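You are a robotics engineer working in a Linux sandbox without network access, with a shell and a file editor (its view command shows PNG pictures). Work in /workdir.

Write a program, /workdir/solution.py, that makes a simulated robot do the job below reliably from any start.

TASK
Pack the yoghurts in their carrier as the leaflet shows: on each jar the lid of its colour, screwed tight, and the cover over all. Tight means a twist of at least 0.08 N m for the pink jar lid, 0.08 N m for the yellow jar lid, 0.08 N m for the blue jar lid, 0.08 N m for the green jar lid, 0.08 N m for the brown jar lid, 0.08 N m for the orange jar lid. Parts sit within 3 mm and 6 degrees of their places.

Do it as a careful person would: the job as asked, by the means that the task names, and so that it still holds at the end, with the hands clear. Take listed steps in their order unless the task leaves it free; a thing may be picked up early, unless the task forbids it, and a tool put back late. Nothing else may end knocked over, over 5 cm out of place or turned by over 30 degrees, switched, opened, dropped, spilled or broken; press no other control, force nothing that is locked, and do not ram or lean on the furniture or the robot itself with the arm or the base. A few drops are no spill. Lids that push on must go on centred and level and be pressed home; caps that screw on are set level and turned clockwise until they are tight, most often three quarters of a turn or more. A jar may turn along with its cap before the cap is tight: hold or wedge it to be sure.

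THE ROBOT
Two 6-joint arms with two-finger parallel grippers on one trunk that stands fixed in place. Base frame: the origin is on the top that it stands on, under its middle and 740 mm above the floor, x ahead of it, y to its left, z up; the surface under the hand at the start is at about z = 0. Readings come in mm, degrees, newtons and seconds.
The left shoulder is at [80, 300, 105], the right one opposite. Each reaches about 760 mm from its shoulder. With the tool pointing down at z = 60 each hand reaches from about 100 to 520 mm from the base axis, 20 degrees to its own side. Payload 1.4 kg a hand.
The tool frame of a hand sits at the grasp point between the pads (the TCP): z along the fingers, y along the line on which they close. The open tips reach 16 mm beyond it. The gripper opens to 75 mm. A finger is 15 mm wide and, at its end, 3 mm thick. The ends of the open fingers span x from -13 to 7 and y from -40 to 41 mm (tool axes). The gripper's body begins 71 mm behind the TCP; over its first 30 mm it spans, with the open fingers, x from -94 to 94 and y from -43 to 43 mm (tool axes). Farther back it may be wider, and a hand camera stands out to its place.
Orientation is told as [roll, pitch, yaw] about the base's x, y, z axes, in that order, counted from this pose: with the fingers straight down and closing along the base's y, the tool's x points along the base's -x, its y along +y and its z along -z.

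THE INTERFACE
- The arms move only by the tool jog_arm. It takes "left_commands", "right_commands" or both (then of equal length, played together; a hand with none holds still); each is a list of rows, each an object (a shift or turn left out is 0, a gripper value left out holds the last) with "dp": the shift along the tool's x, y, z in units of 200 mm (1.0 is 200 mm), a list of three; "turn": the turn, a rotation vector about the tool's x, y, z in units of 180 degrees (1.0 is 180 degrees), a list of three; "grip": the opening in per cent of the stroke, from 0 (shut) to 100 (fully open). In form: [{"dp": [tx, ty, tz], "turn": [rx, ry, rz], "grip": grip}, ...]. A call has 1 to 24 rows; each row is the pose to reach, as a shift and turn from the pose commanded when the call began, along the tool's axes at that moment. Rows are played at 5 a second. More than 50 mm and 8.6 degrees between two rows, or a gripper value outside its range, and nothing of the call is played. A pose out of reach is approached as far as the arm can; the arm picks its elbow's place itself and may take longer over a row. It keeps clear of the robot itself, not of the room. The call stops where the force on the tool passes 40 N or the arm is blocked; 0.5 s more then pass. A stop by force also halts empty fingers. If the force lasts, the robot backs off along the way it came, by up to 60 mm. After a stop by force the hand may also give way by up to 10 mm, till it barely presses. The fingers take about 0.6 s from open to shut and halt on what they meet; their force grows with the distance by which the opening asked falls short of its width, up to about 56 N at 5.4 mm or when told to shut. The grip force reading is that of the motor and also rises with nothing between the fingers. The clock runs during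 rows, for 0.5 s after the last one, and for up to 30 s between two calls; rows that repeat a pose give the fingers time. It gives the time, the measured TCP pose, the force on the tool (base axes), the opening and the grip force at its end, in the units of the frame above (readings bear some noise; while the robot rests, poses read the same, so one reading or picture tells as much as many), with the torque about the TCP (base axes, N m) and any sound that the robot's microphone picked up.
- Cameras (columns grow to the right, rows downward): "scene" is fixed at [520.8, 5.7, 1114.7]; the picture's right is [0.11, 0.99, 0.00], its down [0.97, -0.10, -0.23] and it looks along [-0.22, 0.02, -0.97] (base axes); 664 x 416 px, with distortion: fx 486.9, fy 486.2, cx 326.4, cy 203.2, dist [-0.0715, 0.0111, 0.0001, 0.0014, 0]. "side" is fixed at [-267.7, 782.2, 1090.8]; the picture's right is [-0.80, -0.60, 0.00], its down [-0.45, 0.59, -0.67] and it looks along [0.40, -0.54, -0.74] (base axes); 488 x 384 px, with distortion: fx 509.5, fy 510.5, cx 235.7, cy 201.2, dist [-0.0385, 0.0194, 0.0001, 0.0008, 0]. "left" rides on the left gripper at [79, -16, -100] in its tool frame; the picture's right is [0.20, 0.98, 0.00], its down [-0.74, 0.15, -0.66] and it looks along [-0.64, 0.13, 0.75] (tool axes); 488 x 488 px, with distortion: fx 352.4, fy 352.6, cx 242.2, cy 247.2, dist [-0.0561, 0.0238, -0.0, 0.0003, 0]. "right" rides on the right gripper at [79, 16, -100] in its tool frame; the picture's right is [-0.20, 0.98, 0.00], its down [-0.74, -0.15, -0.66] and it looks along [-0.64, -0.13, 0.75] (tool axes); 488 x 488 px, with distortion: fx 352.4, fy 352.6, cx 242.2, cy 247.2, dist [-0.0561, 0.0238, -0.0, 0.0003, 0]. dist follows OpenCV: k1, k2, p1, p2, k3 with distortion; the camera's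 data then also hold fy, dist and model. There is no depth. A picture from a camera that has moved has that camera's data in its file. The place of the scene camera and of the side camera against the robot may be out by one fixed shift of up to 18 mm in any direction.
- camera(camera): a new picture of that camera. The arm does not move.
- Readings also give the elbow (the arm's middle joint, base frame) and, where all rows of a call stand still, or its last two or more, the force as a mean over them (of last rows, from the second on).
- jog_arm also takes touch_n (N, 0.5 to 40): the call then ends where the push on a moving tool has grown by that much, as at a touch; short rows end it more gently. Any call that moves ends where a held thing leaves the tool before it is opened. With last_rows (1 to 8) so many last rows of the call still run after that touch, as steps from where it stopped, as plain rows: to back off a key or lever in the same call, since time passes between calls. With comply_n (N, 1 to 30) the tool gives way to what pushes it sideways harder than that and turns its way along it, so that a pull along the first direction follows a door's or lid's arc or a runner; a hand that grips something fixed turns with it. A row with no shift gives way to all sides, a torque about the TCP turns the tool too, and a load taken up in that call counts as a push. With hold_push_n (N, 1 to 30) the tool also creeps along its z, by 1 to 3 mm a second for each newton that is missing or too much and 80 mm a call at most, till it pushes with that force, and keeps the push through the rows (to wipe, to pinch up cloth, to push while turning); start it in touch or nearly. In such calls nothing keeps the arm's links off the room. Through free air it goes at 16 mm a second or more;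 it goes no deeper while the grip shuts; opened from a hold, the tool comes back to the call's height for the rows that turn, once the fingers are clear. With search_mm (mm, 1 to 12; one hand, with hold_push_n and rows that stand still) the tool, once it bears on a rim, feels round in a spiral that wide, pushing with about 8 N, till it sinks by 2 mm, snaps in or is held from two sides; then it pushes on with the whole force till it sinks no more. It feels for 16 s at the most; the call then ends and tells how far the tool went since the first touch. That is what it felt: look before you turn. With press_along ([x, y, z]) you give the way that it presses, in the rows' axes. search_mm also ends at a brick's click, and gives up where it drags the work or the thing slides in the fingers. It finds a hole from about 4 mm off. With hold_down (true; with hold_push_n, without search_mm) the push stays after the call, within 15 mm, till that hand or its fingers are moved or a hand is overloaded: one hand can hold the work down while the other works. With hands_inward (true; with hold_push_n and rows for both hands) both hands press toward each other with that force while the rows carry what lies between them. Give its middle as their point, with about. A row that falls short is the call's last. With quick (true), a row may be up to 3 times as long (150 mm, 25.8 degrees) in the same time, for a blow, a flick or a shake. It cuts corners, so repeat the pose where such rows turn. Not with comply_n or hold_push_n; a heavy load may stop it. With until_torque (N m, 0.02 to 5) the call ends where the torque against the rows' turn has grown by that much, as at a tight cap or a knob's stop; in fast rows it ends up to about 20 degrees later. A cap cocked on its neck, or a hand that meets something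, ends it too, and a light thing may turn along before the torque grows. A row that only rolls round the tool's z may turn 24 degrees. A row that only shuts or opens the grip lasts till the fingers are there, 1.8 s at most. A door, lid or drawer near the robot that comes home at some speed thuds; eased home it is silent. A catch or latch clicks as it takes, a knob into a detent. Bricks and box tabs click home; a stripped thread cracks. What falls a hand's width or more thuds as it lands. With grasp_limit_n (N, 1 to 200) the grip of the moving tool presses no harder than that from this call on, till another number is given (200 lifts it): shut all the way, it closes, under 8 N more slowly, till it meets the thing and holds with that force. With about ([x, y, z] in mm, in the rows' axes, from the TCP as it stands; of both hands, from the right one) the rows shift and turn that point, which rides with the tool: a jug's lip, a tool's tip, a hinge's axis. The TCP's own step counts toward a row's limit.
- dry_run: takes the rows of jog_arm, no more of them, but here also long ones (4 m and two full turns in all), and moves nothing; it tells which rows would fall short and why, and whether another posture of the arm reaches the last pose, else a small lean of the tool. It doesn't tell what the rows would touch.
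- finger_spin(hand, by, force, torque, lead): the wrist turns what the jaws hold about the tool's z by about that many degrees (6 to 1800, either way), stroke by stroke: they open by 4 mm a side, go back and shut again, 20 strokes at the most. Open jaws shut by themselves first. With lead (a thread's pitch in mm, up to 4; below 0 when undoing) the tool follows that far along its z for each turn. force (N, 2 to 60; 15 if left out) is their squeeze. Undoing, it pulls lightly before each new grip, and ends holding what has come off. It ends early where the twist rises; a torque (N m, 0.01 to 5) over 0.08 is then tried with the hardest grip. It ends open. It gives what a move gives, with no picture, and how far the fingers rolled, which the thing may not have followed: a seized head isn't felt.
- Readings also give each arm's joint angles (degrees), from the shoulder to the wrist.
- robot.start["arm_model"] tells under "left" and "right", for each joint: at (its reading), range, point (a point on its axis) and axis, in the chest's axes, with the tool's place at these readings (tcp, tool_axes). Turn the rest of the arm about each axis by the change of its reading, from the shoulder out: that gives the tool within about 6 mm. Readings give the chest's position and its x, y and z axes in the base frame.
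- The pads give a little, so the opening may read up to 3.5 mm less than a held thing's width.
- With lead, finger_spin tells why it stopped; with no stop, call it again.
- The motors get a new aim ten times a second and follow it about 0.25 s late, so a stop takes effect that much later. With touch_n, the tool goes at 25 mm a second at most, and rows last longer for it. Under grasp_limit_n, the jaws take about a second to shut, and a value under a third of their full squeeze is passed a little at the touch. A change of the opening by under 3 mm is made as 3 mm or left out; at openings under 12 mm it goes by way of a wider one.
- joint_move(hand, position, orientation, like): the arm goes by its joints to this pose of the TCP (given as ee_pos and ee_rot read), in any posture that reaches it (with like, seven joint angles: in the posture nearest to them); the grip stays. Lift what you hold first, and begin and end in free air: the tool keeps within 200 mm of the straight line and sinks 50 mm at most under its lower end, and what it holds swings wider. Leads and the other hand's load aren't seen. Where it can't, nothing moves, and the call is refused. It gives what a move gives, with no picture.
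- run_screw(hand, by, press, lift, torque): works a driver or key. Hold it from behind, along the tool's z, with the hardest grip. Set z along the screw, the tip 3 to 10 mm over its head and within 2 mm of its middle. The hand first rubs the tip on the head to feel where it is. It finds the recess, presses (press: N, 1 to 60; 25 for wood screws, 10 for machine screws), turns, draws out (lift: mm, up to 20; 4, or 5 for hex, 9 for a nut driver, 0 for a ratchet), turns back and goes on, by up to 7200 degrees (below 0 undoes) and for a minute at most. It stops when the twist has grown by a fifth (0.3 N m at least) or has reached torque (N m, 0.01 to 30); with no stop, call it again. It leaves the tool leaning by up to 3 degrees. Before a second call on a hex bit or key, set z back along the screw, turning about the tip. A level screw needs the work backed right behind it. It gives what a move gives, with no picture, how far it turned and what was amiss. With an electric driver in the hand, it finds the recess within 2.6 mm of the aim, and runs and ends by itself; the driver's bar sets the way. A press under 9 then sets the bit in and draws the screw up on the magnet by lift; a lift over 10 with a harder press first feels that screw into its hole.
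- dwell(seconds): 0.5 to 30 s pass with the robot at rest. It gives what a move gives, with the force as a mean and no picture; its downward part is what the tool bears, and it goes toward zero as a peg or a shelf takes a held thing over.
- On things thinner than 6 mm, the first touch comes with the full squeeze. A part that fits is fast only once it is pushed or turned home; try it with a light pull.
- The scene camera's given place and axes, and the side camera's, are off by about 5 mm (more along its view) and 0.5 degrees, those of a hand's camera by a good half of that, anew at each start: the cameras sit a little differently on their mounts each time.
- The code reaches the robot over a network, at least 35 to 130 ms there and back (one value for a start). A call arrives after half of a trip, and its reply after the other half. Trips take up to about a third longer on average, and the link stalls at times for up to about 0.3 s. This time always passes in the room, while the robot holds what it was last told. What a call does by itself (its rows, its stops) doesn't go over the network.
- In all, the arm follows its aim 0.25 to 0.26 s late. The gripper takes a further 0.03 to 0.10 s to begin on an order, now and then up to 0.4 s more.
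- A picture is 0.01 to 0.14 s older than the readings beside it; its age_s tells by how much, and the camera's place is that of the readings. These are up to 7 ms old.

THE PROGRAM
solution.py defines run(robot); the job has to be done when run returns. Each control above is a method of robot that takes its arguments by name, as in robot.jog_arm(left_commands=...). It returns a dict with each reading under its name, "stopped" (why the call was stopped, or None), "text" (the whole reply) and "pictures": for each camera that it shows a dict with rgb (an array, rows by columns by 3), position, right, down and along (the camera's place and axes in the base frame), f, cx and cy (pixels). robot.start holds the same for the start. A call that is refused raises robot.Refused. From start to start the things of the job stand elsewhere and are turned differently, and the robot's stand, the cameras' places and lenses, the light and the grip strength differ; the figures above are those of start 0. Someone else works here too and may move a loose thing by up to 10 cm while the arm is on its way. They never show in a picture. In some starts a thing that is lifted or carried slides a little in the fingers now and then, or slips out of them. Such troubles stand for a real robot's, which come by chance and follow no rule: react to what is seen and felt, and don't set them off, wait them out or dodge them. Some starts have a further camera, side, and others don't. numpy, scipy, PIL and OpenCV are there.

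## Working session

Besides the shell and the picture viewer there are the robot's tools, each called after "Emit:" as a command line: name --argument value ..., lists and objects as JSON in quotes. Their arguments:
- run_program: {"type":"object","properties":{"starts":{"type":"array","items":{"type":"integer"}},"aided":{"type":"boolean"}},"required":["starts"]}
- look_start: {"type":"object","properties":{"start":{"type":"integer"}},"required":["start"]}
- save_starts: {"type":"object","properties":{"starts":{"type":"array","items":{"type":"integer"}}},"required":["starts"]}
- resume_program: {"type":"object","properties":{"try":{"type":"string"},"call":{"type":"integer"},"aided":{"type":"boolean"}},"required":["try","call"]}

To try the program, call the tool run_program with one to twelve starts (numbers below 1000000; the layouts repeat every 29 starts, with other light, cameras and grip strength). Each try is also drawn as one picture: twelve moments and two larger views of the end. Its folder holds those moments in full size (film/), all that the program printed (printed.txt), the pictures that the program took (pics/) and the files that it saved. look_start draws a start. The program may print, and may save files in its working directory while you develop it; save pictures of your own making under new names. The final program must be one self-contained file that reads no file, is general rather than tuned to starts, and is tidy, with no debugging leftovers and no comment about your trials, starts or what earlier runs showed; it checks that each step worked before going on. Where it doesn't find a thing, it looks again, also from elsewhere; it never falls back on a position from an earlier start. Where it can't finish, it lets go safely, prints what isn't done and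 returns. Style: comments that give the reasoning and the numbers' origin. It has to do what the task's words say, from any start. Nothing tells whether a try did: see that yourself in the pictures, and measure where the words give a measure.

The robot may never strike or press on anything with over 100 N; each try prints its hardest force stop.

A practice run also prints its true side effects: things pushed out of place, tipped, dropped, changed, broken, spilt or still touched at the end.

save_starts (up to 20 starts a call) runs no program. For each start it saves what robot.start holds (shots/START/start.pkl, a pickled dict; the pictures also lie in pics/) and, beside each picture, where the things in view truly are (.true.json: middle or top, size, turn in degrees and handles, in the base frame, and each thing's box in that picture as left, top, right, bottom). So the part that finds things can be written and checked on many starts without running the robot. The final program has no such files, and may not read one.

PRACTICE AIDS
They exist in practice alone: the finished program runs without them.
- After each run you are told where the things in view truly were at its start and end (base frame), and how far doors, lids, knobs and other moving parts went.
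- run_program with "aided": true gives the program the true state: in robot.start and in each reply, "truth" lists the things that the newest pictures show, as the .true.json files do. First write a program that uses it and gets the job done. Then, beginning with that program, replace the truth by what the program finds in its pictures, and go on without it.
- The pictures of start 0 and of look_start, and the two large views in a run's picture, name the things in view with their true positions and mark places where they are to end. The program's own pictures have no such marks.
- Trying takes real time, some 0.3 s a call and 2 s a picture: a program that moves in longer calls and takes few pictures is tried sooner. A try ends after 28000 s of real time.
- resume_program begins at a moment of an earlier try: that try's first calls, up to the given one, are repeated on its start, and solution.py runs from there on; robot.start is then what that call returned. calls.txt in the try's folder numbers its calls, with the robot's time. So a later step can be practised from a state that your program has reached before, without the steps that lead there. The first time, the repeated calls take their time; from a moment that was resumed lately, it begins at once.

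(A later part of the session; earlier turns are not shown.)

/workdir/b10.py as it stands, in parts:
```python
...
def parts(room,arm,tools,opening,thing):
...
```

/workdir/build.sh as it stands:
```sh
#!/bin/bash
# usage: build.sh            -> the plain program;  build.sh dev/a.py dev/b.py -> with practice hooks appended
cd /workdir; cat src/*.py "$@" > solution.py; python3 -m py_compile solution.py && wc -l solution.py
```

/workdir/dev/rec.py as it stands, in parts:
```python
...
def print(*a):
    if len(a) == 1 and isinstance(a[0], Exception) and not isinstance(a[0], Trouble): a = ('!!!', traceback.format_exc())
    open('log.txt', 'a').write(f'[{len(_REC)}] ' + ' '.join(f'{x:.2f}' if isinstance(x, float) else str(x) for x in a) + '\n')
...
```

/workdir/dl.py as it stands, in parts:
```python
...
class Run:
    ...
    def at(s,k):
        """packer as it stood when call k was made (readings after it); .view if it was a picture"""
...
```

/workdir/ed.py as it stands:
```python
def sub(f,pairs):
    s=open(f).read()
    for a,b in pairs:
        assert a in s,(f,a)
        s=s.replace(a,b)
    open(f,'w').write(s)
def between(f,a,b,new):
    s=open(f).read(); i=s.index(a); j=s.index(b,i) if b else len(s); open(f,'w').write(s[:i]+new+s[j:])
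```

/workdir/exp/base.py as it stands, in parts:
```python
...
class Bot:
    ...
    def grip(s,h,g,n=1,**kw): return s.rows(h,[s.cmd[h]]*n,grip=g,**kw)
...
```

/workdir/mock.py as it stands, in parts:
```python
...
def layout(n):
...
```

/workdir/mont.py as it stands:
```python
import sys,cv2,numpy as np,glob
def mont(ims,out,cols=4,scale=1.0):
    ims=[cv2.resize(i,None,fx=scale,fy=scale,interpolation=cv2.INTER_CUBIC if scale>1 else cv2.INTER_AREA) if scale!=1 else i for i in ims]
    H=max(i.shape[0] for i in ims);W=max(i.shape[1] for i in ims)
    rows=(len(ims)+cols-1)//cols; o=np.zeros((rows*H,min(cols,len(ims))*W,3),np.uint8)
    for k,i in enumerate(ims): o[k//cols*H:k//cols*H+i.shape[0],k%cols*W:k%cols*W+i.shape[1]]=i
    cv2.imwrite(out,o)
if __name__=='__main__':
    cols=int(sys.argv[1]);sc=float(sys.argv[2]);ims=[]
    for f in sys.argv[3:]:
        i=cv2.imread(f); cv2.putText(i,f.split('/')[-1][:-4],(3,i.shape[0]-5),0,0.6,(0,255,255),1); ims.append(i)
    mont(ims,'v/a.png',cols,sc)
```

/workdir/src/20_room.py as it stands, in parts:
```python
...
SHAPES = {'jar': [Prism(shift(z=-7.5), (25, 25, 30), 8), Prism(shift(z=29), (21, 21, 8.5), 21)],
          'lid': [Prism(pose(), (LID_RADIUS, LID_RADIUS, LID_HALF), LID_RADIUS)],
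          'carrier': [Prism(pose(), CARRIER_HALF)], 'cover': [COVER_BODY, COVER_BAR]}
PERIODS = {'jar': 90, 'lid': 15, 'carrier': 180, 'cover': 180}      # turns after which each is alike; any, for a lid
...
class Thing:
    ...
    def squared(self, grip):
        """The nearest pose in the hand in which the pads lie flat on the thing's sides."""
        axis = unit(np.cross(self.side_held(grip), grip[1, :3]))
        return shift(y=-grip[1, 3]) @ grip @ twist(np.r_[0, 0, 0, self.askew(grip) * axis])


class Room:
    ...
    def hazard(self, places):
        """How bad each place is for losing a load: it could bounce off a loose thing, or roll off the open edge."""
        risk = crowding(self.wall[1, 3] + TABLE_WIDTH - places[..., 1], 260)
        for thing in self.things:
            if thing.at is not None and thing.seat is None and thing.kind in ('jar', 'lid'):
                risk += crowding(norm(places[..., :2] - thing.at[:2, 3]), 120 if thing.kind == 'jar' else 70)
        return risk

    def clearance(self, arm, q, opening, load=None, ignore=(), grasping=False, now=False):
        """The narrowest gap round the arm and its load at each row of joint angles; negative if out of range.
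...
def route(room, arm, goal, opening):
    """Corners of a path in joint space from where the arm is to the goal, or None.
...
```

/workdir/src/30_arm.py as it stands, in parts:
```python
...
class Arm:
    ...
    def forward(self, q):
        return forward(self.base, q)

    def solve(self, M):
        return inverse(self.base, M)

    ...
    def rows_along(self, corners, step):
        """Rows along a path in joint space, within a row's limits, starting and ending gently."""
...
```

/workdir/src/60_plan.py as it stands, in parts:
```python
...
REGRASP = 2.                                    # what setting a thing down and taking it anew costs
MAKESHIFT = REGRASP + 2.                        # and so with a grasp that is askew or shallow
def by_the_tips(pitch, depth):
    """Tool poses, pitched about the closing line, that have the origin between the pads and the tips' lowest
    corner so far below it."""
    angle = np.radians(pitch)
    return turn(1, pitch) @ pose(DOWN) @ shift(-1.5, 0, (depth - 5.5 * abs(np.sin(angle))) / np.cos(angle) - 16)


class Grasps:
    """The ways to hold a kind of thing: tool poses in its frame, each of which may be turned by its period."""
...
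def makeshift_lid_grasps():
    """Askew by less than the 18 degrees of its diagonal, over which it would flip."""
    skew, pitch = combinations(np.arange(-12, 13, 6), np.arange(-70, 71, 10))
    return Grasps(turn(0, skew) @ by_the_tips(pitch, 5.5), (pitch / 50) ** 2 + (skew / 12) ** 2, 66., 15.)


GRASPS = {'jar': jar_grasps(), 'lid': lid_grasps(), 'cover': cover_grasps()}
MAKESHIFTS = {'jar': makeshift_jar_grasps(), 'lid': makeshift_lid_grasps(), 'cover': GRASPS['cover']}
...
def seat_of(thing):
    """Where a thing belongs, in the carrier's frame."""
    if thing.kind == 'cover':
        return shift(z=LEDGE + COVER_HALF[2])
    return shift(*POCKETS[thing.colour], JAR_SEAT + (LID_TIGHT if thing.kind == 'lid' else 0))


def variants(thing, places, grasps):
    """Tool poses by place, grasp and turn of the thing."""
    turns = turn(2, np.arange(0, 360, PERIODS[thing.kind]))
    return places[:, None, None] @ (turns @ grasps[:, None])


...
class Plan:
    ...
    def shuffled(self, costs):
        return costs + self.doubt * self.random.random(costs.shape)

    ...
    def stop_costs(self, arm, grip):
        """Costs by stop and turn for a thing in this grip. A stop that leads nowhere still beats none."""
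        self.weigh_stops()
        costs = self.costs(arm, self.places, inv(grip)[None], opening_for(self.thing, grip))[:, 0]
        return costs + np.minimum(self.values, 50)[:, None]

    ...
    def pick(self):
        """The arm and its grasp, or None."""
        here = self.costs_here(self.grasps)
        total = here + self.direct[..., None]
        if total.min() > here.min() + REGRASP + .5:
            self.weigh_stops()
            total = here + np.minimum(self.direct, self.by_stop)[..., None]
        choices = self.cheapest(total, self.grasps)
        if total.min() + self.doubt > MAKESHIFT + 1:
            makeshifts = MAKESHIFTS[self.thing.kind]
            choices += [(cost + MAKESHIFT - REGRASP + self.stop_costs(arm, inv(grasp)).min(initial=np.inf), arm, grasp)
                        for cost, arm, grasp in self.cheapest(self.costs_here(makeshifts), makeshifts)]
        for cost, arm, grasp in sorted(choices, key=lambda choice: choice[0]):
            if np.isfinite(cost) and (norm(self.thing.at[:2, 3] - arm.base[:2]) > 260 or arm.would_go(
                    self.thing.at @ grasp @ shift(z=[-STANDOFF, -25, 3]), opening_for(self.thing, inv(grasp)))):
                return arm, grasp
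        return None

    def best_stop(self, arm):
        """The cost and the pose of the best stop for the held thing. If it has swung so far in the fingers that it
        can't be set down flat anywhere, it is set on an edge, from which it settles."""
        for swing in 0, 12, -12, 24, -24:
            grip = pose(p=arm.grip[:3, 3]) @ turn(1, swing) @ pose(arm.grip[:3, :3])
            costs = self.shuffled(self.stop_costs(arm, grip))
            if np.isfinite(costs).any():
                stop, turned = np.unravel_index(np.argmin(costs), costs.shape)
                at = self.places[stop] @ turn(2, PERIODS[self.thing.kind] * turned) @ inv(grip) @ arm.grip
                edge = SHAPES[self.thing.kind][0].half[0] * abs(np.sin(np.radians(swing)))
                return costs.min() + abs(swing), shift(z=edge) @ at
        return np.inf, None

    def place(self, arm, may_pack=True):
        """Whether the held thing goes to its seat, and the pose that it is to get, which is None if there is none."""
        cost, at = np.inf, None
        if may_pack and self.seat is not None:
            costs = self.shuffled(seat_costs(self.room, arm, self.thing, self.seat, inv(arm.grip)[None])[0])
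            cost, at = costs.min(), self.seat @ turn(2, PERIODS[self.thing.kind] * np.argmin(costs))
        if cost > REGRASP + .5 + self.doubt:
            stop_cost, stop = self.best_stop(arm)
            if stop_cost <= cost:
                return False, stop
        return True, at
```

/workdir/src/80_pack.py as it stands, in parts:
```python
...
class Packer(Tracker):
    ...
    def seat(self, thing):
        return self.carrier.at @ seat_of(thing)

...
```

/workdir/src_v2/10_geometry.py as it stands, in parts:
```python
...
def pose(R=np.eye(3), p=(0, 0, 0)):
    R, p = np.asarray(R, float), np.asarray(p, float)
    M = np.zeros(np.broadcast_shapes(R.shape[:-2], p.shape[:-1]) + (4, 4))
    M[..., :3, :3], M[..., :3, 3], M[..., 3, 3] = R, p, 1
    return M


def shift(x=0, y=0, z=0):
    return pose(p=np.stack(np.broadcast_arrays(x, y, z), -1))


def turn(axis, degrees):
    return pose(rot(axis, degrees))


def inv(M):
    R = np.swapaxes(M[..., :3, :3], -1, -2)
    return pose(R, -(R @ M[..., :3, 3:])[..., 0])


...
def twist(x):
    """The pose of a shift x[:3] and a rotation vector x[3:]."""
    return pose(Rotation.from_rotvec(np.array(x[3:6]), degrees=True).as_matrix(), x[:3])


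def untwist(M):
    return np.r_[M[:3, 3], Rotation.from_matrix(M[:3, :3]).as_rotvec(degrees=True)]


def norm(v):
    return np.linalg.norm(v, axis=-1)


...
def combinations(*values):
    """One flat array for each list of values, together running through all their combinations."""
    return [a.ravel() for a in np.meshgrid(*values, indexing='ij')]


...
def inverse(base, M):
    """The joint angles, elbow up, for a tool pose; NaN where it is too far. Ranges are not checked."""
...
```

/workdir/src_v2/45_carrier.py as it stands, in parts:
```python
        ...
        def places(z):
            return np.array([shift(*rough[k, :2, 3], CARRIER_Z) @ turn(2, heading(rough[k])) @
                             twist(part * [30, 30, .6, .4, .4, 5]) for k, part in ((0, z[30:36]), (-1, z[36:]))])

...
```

```bash
cd /workdir && (timeout 550 python3 mock.py 6 7 8 9 10 12 13 14 > o1.txt 2>&1 &) ; timeout 550 python3 mock.py 15 16 18 19 20 21 22 24 26 > o2.txt 2>&1; sleep 3; cat o1.txt o2.txt; cat > b36.py <<'E'
from dl import *
for name,k in (('019_start23',127),('016_start19',98),('019_start27',254),('016_start4',153)):
    r=Run(name); p=r.at(k); e=r.rec[k]; h='left' if e['kw'].get('left_commands') else 'right'
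    p0=r.at(k-1); arm=[a for a in p0.arms if a.name==h][0]; a1=[a for a in p.arms if a.name==h][0]; arm.held,arm.grip=p0.by[a1.held.name],a1.grip
    aim=e['state']['arms'][h]['aim']; x=e['kw'][h+'_commands'][-1]
    goal=inverse(arm.told_base,aim@twist(np.r_[np.array(x['dp'])*200,np.array(x['turn'])*180]))+arm.offsets
    t0=time.time(); path=route(p0.room,arm,goal,50); rows=arm.rows_along(path,30)
    P=(arm.forward(rows)@arm.grip)[:,:3,3]
    old=np.array([(forward(arm.base,inverse(arm.told_base,aim@twist(np.r_[np.array(x['dp'])*200,np.array(x['turn'])*180]))+arm.offsets)@arm.grip)[:3,3] for x in e['kw'][h+'_commands']])
    print(name,round(time.time()-t0,2),'near',[(t.name,t.at[:2,3].round()) for t in p0.room.things if t.at is not None and norm(t.at[:2,3]-P[0,:2])<200])
    print(' new',p0.room.hazard(P).sum().round(2),P[::2].round().tolist()); print(' old',p0.room.hazard(old).sum().round(2),old[::2].round().tolist())
E
python3 b36.py
```

```text
6 pi:l0 ye:r30 bl:r15 gr:r45 br:l0 or:r45 pi:r40 ye:l20 bl:r40 gr:l20 br:r20 or:l30 C:l30 | 15s
7 pi:l0 ye:r60>(278,-130,t90)r60 bl:r15 gr:r45 br:l0 or:r15 pi:l30 ye:r20 bl:l20 gr:r30 br:r20 or:r10 C:l24 | 20s
8 pi:l15 ye:r75>(315,-280,t90)r60 bl:l45 gr:r45 br:l15 or:l30 pi:l20 ye:r21~6>(315,-155,t0)l20 bl:r20 gr:r40 br:r50>(228,208,t0)l10 or:r10[ room to turn the orange lid] C:l24 | 20s
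9 pi:l90~12>(328,82,t90)l60 ye:l45 bl:r45 gr:l45 br:l15 or:r45 pi:r0>(165,-55,t0)l40 ye:l40 bl:l40 gr:r40>(165,58,t0)l20 br:r40 or:r30 C:l30 | 20s
10 pi:l15~15>(252,370,t0)l0 ye:r45 bl:l60 gr:r90>(290,-142,t90)r45 br:l0 or:r15 pi:l30 ye:r30 bl:r10>(428,-168,t0)r20 gr:r30 br:r40 or:l40 C:l24 | 19s
12 pi:l15 ye:r45 bl:r45 gr:r60 br:l30>(252,258,t0)l15 or:r15 pi:r40 ye:r30 bl:r20 gr:r20 br:r20 or:r10[ room to turn the orange lid] C:l30 | 17s
13 pi:l105>(252,245,t90)l45 ye:r45 bl:l30 gr:r30 br:l75>(252,370,t90)l45 or:r15 pi:r40 ye:r40 bl:r20 gr:r30 br:r20 or:r10 C:l30 | 17s
14 pi:l0 ye:l45 bl:r45 gr:r105~19>(265,-130,t90)r45 br:l0 or:r45 pi:r40 ye:r30 bl:r20 gr:r30 br:r20 or:r10 C:l30 | 17s
15 pi:l104~28>(252,370,t90)l45 ye:r90~15>(290,-255,t90)r60 bl:l30 gr:r45 br:l45>(252,370,t0)l15 or:r90>(490,-242,t90)r60 pi:l20 ye:r20>(302,-180,t0)l20 bl:r20 gr:r30 br:r20 or:r10 C:l30 | 30s
16 pi:l15 ye:r45 bl:r15 gr:r45 br:l105~15>(252,258,t90)l60 or:r75>(490,-192,t90)r60 pi:[ no way to take the pink lid] FAIL [549.  27.  18.] 26 ye:r30 bl:r20 gr:r20 br:r20 or:r10 C:l30 | 30s
18 pi:l15 ye:r75>(315,-280,t90)r60 bl:r45 gr:r90>(315,-280,t90)r60 br:l30>(252,232,t0)l15 or:r45 pi:r40 ye:r10>(165,20,t0)l20 bl:r20 gr:r20 br:r30 or:r10 C:l30 | 29s
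19 pi:l90~19>(252,370,t90)l45 ye:r105>(290,-205,t90)r60 bl:r45 gr:r15 br:l15 or:r30 pi:r30 ye:r20>(215,-118,t0)l20 bl:r50>(265,-155,t0)r20 gr:r20 br:r20 or:r20 C:l30 | 23s
20 pi:l15 ye:r45 bl:r15 gr:r90>(365,-318,t90)r120>(278,208,t90)l60 br:l15 or:r90~15>(452,-155,t90)r60 pi:l40 ye:r30 bl:r20 gr:r20 br:r50>(290,-205,t0)r20 or:r10 C:l30 | 20s
21 pi:l0 ye:r45 bl:l30 gr:l45 br:l0 or:r45 pi:r40 ye:r30>(315,-142,t0)l20 bl:r20[he right arm has no free way]l30 gr:r40 br:r20 or:r10>(165,-68,t0)r20 C:l24 | 20s
22 pi:l30>(490,158,t0)l15 ye:r15 bl:r45 gr:r15 br:l15 or:r105~15>(252,-205,t90)r60 pi:r40 ye:r50>(240,-218,t0)r20 bl:r21~6>(515,-192,t0)r20 gr:r20 br:r50 or:r10 C:l36 | 23s
24 pi:l32~12>(252,320,t0)l15 ye:r15 bl:r15 gr:r15 br:r15 or:r75>(490,-192,t90)r60 pi:r30 ye:r50>(240,-218,t0)r20 bl:r20 green lid ? br:r20 or:r10 C:l36 | 18s
26 pi:l15 ye:r45 bl:l45 gr:r90>(340,-155,t90)r60 br:l15 or:l30 pi:r40 ye:r0>(165,-68,t0)l20 bl:r20 gr:r20 br:r20 or:r10 C:l30 | 22s
019_start23 0.73 near [('brown jar', array([224., 278.]))]
 new 9.52 [[197.0, 352.0, 109.0], [241.0, 346.0, 150.0], [255.0, 333.0, 159.0], [264.0, 318.0, 161.0], [274.0, 303.0, 163.0], [283.0, 285.0, 165.0], [249.0, 261.0, 174.0], [206.0, 250.0, 180.0]]
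 old 9.63 [[175.0, 345.0, 111.0], [185.0, 333.0, 122.0], [193.0, 320.0, 133.0], [199.0, 304.0, 145.0], [204.0, 287.0, 156.0], [206.0, 269.0, 168.0], [206.0, 250.0, 180.0]]
016_start19 0.64 near [('brown jar', array([267., 235.])), ('orange lid', array([181., 105.]))]
 new 3.1 [[147.0, 250.0, 86.0], [170.0, 252.0, 124.0], [197.0, 266.0, 144.0], [234.0, 293.0, 147.0], [270.0, 323.0, 156.0], [304.0, 355.0, 170.0], [276.0, 365.0, 124.0], [247.0, 367.0, 90.0]]
 old 3.2 [[146.0, 250.0, 82.0], [192.0, 249.0, 95.0], [226.0, 271.0, 115.0], [243.0, 313.0, 138.0], [257.0, 357.0, 163.0], [256.0, 369.0, 131.0], [247.0, 367.0, 90.0]]
019_start27 0.9 near [('pink jar', array([305.,  93.])), ('green jar', array([320.,  15.])), ('yellow lid', array([201.,  17.]))]
 new 0.4 [[158.0, 109.0, 78.0], [187.0, 118.0, 128.0], [228.0, 97.0, 146.0], [270.0, 57.0, 147.0], [304.0, 10.0, 149.0], [330.0, -42.0, 152.0], [345.0, -97.0, 156.0], [349.0, -155.0, 162.0], [340.0, -212.0, 169.0], [331.0, -259.0, 168.0], [358.0, -283.0, 124.0], [371.0, -302.0, 88.0]]
 old 1.06 [[147.0, 106.0, 92.0], [163.0, 81.0, 128.0], [215.0, 52.0, 136.0], [261.0, 14.0, 145.0], [299.0, -32.0, 154.0], [328.0, -84.0, 164.0], [345.0, -140.0, 174.0], [350.0, -199.0, 185.0], [341.0, -258.0, 196.0], [339.0, -295.0, 186.0], [362.0, -300.0, 132.0], [371.0, -302.0, 88.0]]
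016_start4 0.38 near [('green jar', array([ 384., -142.])), ('yellow lid', array([ 278., -368.])), ('blue lid', array([ 179., -323.])), ('brown lid', array([ 349., -329.])), ('orange lid', array([197., -93.]))]
 new 0.28 [[259.0, -194.0, 97.0], [271.0, -184.0, 150.0], [275.0, -172.0, 153.0], [279.0, -158.0, 154.0], [283.0, -142.0, 157.0], [287.0, -124.0, 160.0], [291.0, -104.0, 164.0], [298.0, -113.0, 177.0]]
 old 0.17 [[253.0, -205.0, 104.0], [240.0, -222.0, 144.0], [251.0, -205.0, 148.0], [261.0, -188.0, 153.0], [271.0, -168.0, 158.0], [281.0, -147.0, 164.0], [292.0, -125.0, 172.0]]
```

```bash
cd /workdir && cat > b37.py <<'E'
from mock import *
from b10 import parts
p=layout(16); t=p.by=None; t=p.lids['pink']; print(t.at,[l[:3,3] for l in p.room.leaflets],p.room.board[:3,3])
for j in p.jars.values(): j.seat=seat_of(j); j.at=p.seat(j)
print([(x.name,x.at[:3,3].round()) for x in p.room.things if x.at is not None and norm(x.at[:3,3]-t.at[:3,3])<220])
for G in GRASPS['lid'],MAKESHIFTS['lid']:
   for arm in p.arms:
    T=variants(t,t.at[None],G.poses)[0]; sh=T.shape[:2]; T=T.reshape(-1,4,4)
    q,o=parts(p.room,arm,T,G.opening,t); worst=np.min(list(o.values()),0); worst[o['slack']<=0]=-99
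    for k in np.argsort(-worst)[:4]:
        g,tn=np.unravel_index(k,sh); gr=G.poses[g]
        print(' ',arm.name,f'pitch {np.degrees(np.arctan2(gr[2,0],-gr[2,2])):.0f} h {gr[2,3]:.0f} turn {tn} toolz',T[k,:3,2],'q',q[k].round(),{a:round(b[k]) for a,b in o.items() if b[k]<8},'back',p.room.clearance(arm,arm.solve(T[k]@shift(z=[-25,-55])),G.opening,ignore=[t],grasping=True))
E
python3 b37.py
```

```text
[[  0.9    0.     0.44 549.  ]
 [  0.     1.     0.    27.  ]
 [ -0.44   0.     0.9   18.  ]
 [  0.     0.     0.     1.  ]] [array([ 607., -194.,    0.]), array([605., 244.,   0.])] [372.  26.   6.]
[('carrier', array([362.,  26.,  30.])), ('pink jar', array([402., 102.,  56.])), ('yellow jar', array([402.,  26.,  56.])), ('blue jar', array([402., -50.,  56.])), ('pink lid', array([549.,  27.,  18.]))]
  left pitch -50 h 10 turn 20 toolz [ 0.06 -0.66 -0.75] q [-19.  66.  30.  63. -37. -23.] {'slack': 1, 'things': 8} back [-30. -30.]
  left pitch -60 h 9 turn 20 toolz [ 0.17 -0.75 -0.64] q [-18.  51.  64.  34. -41. -18.] {'things': -4} back [-10.68 -19.02]
  left pitch -50 h 10 turn 21 toolz [ 0.21 -0.54 -0.82] q [-22.  56.  47.  51. -25.  -9.] {'things': -4} back [10.31 30.  ]
  left pitch -60 h 9 turn 19 toolz [-0.02 -0.84 -0.55] q [-16.  63.  41.  54. -54. -35.] {'floor': -4, 'things': -12} back [-32.89 -39.89]
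  right pitch -60 h 9 turn 5 toolz [-0.02  0.84 -0.55] q [21. 68. 32. 52. 52. 26.] {'slack': 2, 'floor': -4} back [ 9.68 26.11]
  right pitch -60 h 9 turn 4 toolz [ 0.17  0.75 -0.64] q [23. 55. 56. 34. 38. 11.] {'things': -5} back [10.58 30.  ]
  right pitch -60 h 9 turn 3 toolz [ 0.33  0.61 -0.72] q [27. 50. 64. 28. 23.  0.] {'things': -16} back [-8.07 15.14]
  right pitch -60 h 9 turn 1 toolz [ 0.53  0.22 -0.82] q [ 34.  51.  57.  37.  -7. -21.] {'things': -23} back [-9.55 14.09]
  left pitch -50 h 10 turn 20 toolz [ 0.17 -0.6  -0.78] q [-22.  54.  52.  48. -29. -28.] {} back [-4.5  10.51]
  left pitch -50 h 10 turn 20 toolz [ 0.12 -0.63 -0.77] q [-21.  59.  43.  55. -33. -25.] {} back [-4.97 11.18]
  left pitch -50 h 10 turn 20 toolz [ 0.06 -0.66 -0.75] q [-19.  66.  30.  63. -37. -23.] {'slack': 1, 'things': 8} back [-30. -30.]
  left pitch -50 h 10 turn 21 toolz [ 0.13 -0.64 -0.76] q [-19.  62.  39.  56. -34.  -3.] {'floor': 1, 'things': 0} back [15.43 30.  ]
  right pitch -50 h 10 turn 4 toolz [ 0.17  0.6  -0.78] q [27. 63. 36. 53. 27. 22.] {'slack': 6} back [26.56 30.  ]
  right pitch -60 h 8 turn 4 toolz [ 0.26  0.7  -0.67] q [26. 50. 65. 27. 31. 19.] {'floor': 7, 'things': -2} back [ 9.81 30.  ]
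  right pitch -60 h 9 turn 4 toolz [ 0.21  0.72 -0.66] q [25. 52. 60. 30. 35. 15.] {'things': -4} back [10.07 30.  ]
  right pitch -60 h 9 turn 5 toolz [-0.02  0.84 -0.55] q [21. 68. 32. 52. 52. 26.] {'slack': 2, 'floor': -4} back [ 9.68 26.11]
```

View /workdir/shots/16/pics/000_scene.png

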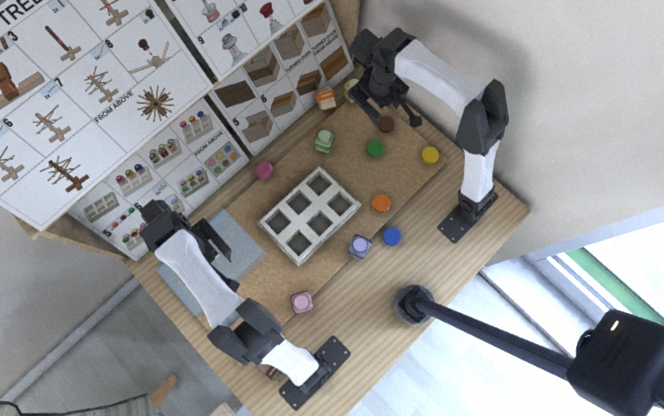

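```bash
cd /workdir && python3 - <<'E'
from ed import *
sub('src/60_plan.py',[
('''    """Askew by less than the 18 degrees of its diagonal, over which it would flip."""
    skew, pitch = combinations(np.arange(-12, 13, 6), np.arange(-70, 71, 10))
    return Grasps(turn(0, skew) @ by_the_tips(pitch, 5.5), (pitch / 50) ** 2 + (skew / 12) ** 2, 66., 15.)
''','''    """In finer steps, and askew by less than the 18 degrees of its diagonal, over which it would flip."""
    yaw, skew, pitch = combinations((0, 7.5), np.arange(-12, 13, 6), np.arange(-70, 71, 5))
    poses = turn(2, yaw) @ turn(0, skew) @ by_the_tips(pitch, 5.5)
    return Grasps(poses, (pitch / 50) ** 2 + (skew / 12) ** 2, 66., 15.)
'''),
('''            choices += [(cost + MAKESHIFT - REGRASP + self.stop_costs(arm, inv(grasp)).min(initial=np.inf), arm, grasp)
''','''            choices += [(cost + MAKESHIFT - REGRASP + self.best_stop(arm, inv(grasp))[0], arm, grasp)
'''),
('stop_cost, stop = self.best_stop(arm)','stop_cost, stop = self.best_stop(arm, arm.grip)'),
])
between('src/60_plan.py','    def best_stop(self, arm):','    def place(self','''    def best_stop(self, arm, grip):
        """The cost and the pose of the best stop for a thing in this grip. If it is so askew, or has swung so far in
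        the fingers, that it can't be set down flat anywhere, it is set on an edge, from which it settles."""
        square = self.thing.squared(grip)
        swung = pose(p=square[:3, 3]) @ turn(1, [12, -12, 24, -24]) @ pose(square[:3, :3])
        for flat in grip, square, *swung:
            costs, off = self.shuffled(self.stop_costs(arm, flat)), norm(untwist(inv(flat) @ grip)[3:])
            if np.isfinite(costs).any() and off < 31:
                stop, turned = np.unravel_index(np.argmin(costs), costs.shape)
                at = self.places[stop] @ turn(2, PERIODS[self.thing.kind] * turned) @ inv(flat) @ grip
                edge = SHAPES[self.thing.kind][0].half[0] * np.sin(np.radians(off))
                return costs.min() + off / 4, shift(z=edge) @ at
        return np.inf, None

''')
E
sed -n '/def best_stop/,/def place/p' src/60_plan.py | tail -5; (timeout 550 python3 mock.py 16 21 20 15 > o1.txt 2>&1 &) ; timeout 550 python3 mock.py 24 22 27 11 > o2.txt 2>&1; sleep 10; cat o1.txt o2.txt
```

```text
                edge = SHAPES[self.thing.kind][0].half[0] * np.sin(np.radians(off))
                return costs.min() + off / 4, shift(z=edge) @ at
        return np.inf, None

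    def place(self, arm, may_pack=True):
16 pi:l15 ye:r45 bl:r15 gr:r45 br:l105~15>(252,258,t90)l60 or:r75>(490,-192,t90)r60 pi:l50>(240,232,t0)l20 ye:r30 bl:r20 gr:r20 br:r20 or:r10 C:l30 | 30s
21 pi:l0 ye:r45 bl:l30 gr:l45 br:l0 or:r45 pi:r40 ye:r30>(315,-142,t0)l20 bl:r20[he right arm has no free way]l30 gr:r40 br:r20 or:r10>(165,-68,t0)r20 C:l24 | 27s
20 pi:l15 ye:r45 bl:r15 gr:r90>(365,-318,t90)r120>(278,208,t90)l60 br:l15 or:r90~15>(452,-155,t90)r60 pi:l40 ye:r30 bl:r20 gr:r20 br:r50>(290,-205,t0)r20 or:r10 C:l30 | 25s
15 pi:l104~28>(252,370,t90)l45 ye:r90~15>(290,-255,t90)r60 bl:l30 gr:r45 br:l45>(252,370,t0)l15 or:r90>(490,-242,t90)r60 pi:l20 ye:r20>(302,-180,t0)l20 bl:r20 gr:r30 br:r20 or:r10 C:l30 | 32s
24 pi:l32~12>(252,320,t0)l15 ye:r15 bl:r15 gr:r15 br:r15 or:r75>(490,-192,t90)r60 pi:r30 ye:r50>(240,-218,t0)r20 bl:r20 green lid ? br:r20 or:r10 C:l36 | 20s
22 pi:l30>(490,158,t0)l15 ye:r15 bl:r45 gr:r15 br:l15 or:r105~15>(252,-205,t90)r60 pi:r40 ye:r50>(240,-218,t0)r20 bl:r16~6>(515,-255,t0)r20 gr:r20 br:r50>(240,182,t12)l20 or:r10 C:l36 | 39s
27 pi:l0 ye:r45 bl:l15 gr:r15 br:l60~30>(265,195,t0)l15 or:r30 pi:r40 ye:l10 bl:r10>(165,-68,t0)l20 gr:r40 br:r30 or:l30 C:l30 | 26s
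11 pi:l15 ye:r30 bl:l30 gr:r105~32>(252,-255,t90)r60 br:l90>(252,370,t90)l45 or:r0 pi:r50>(228,170,t0)l20 ye:l20 bl:r20 gr:r30 br:r50>(278,-168,t0)l20 or:r10 C:l30 | 30s
```

```bash
cd /workdir && ./build.sh dev/rec.py && df -h /workdir | tail -1
```

```text
2764 solution.py
/dev/vda        252G  6.6G   75G   9% /
```

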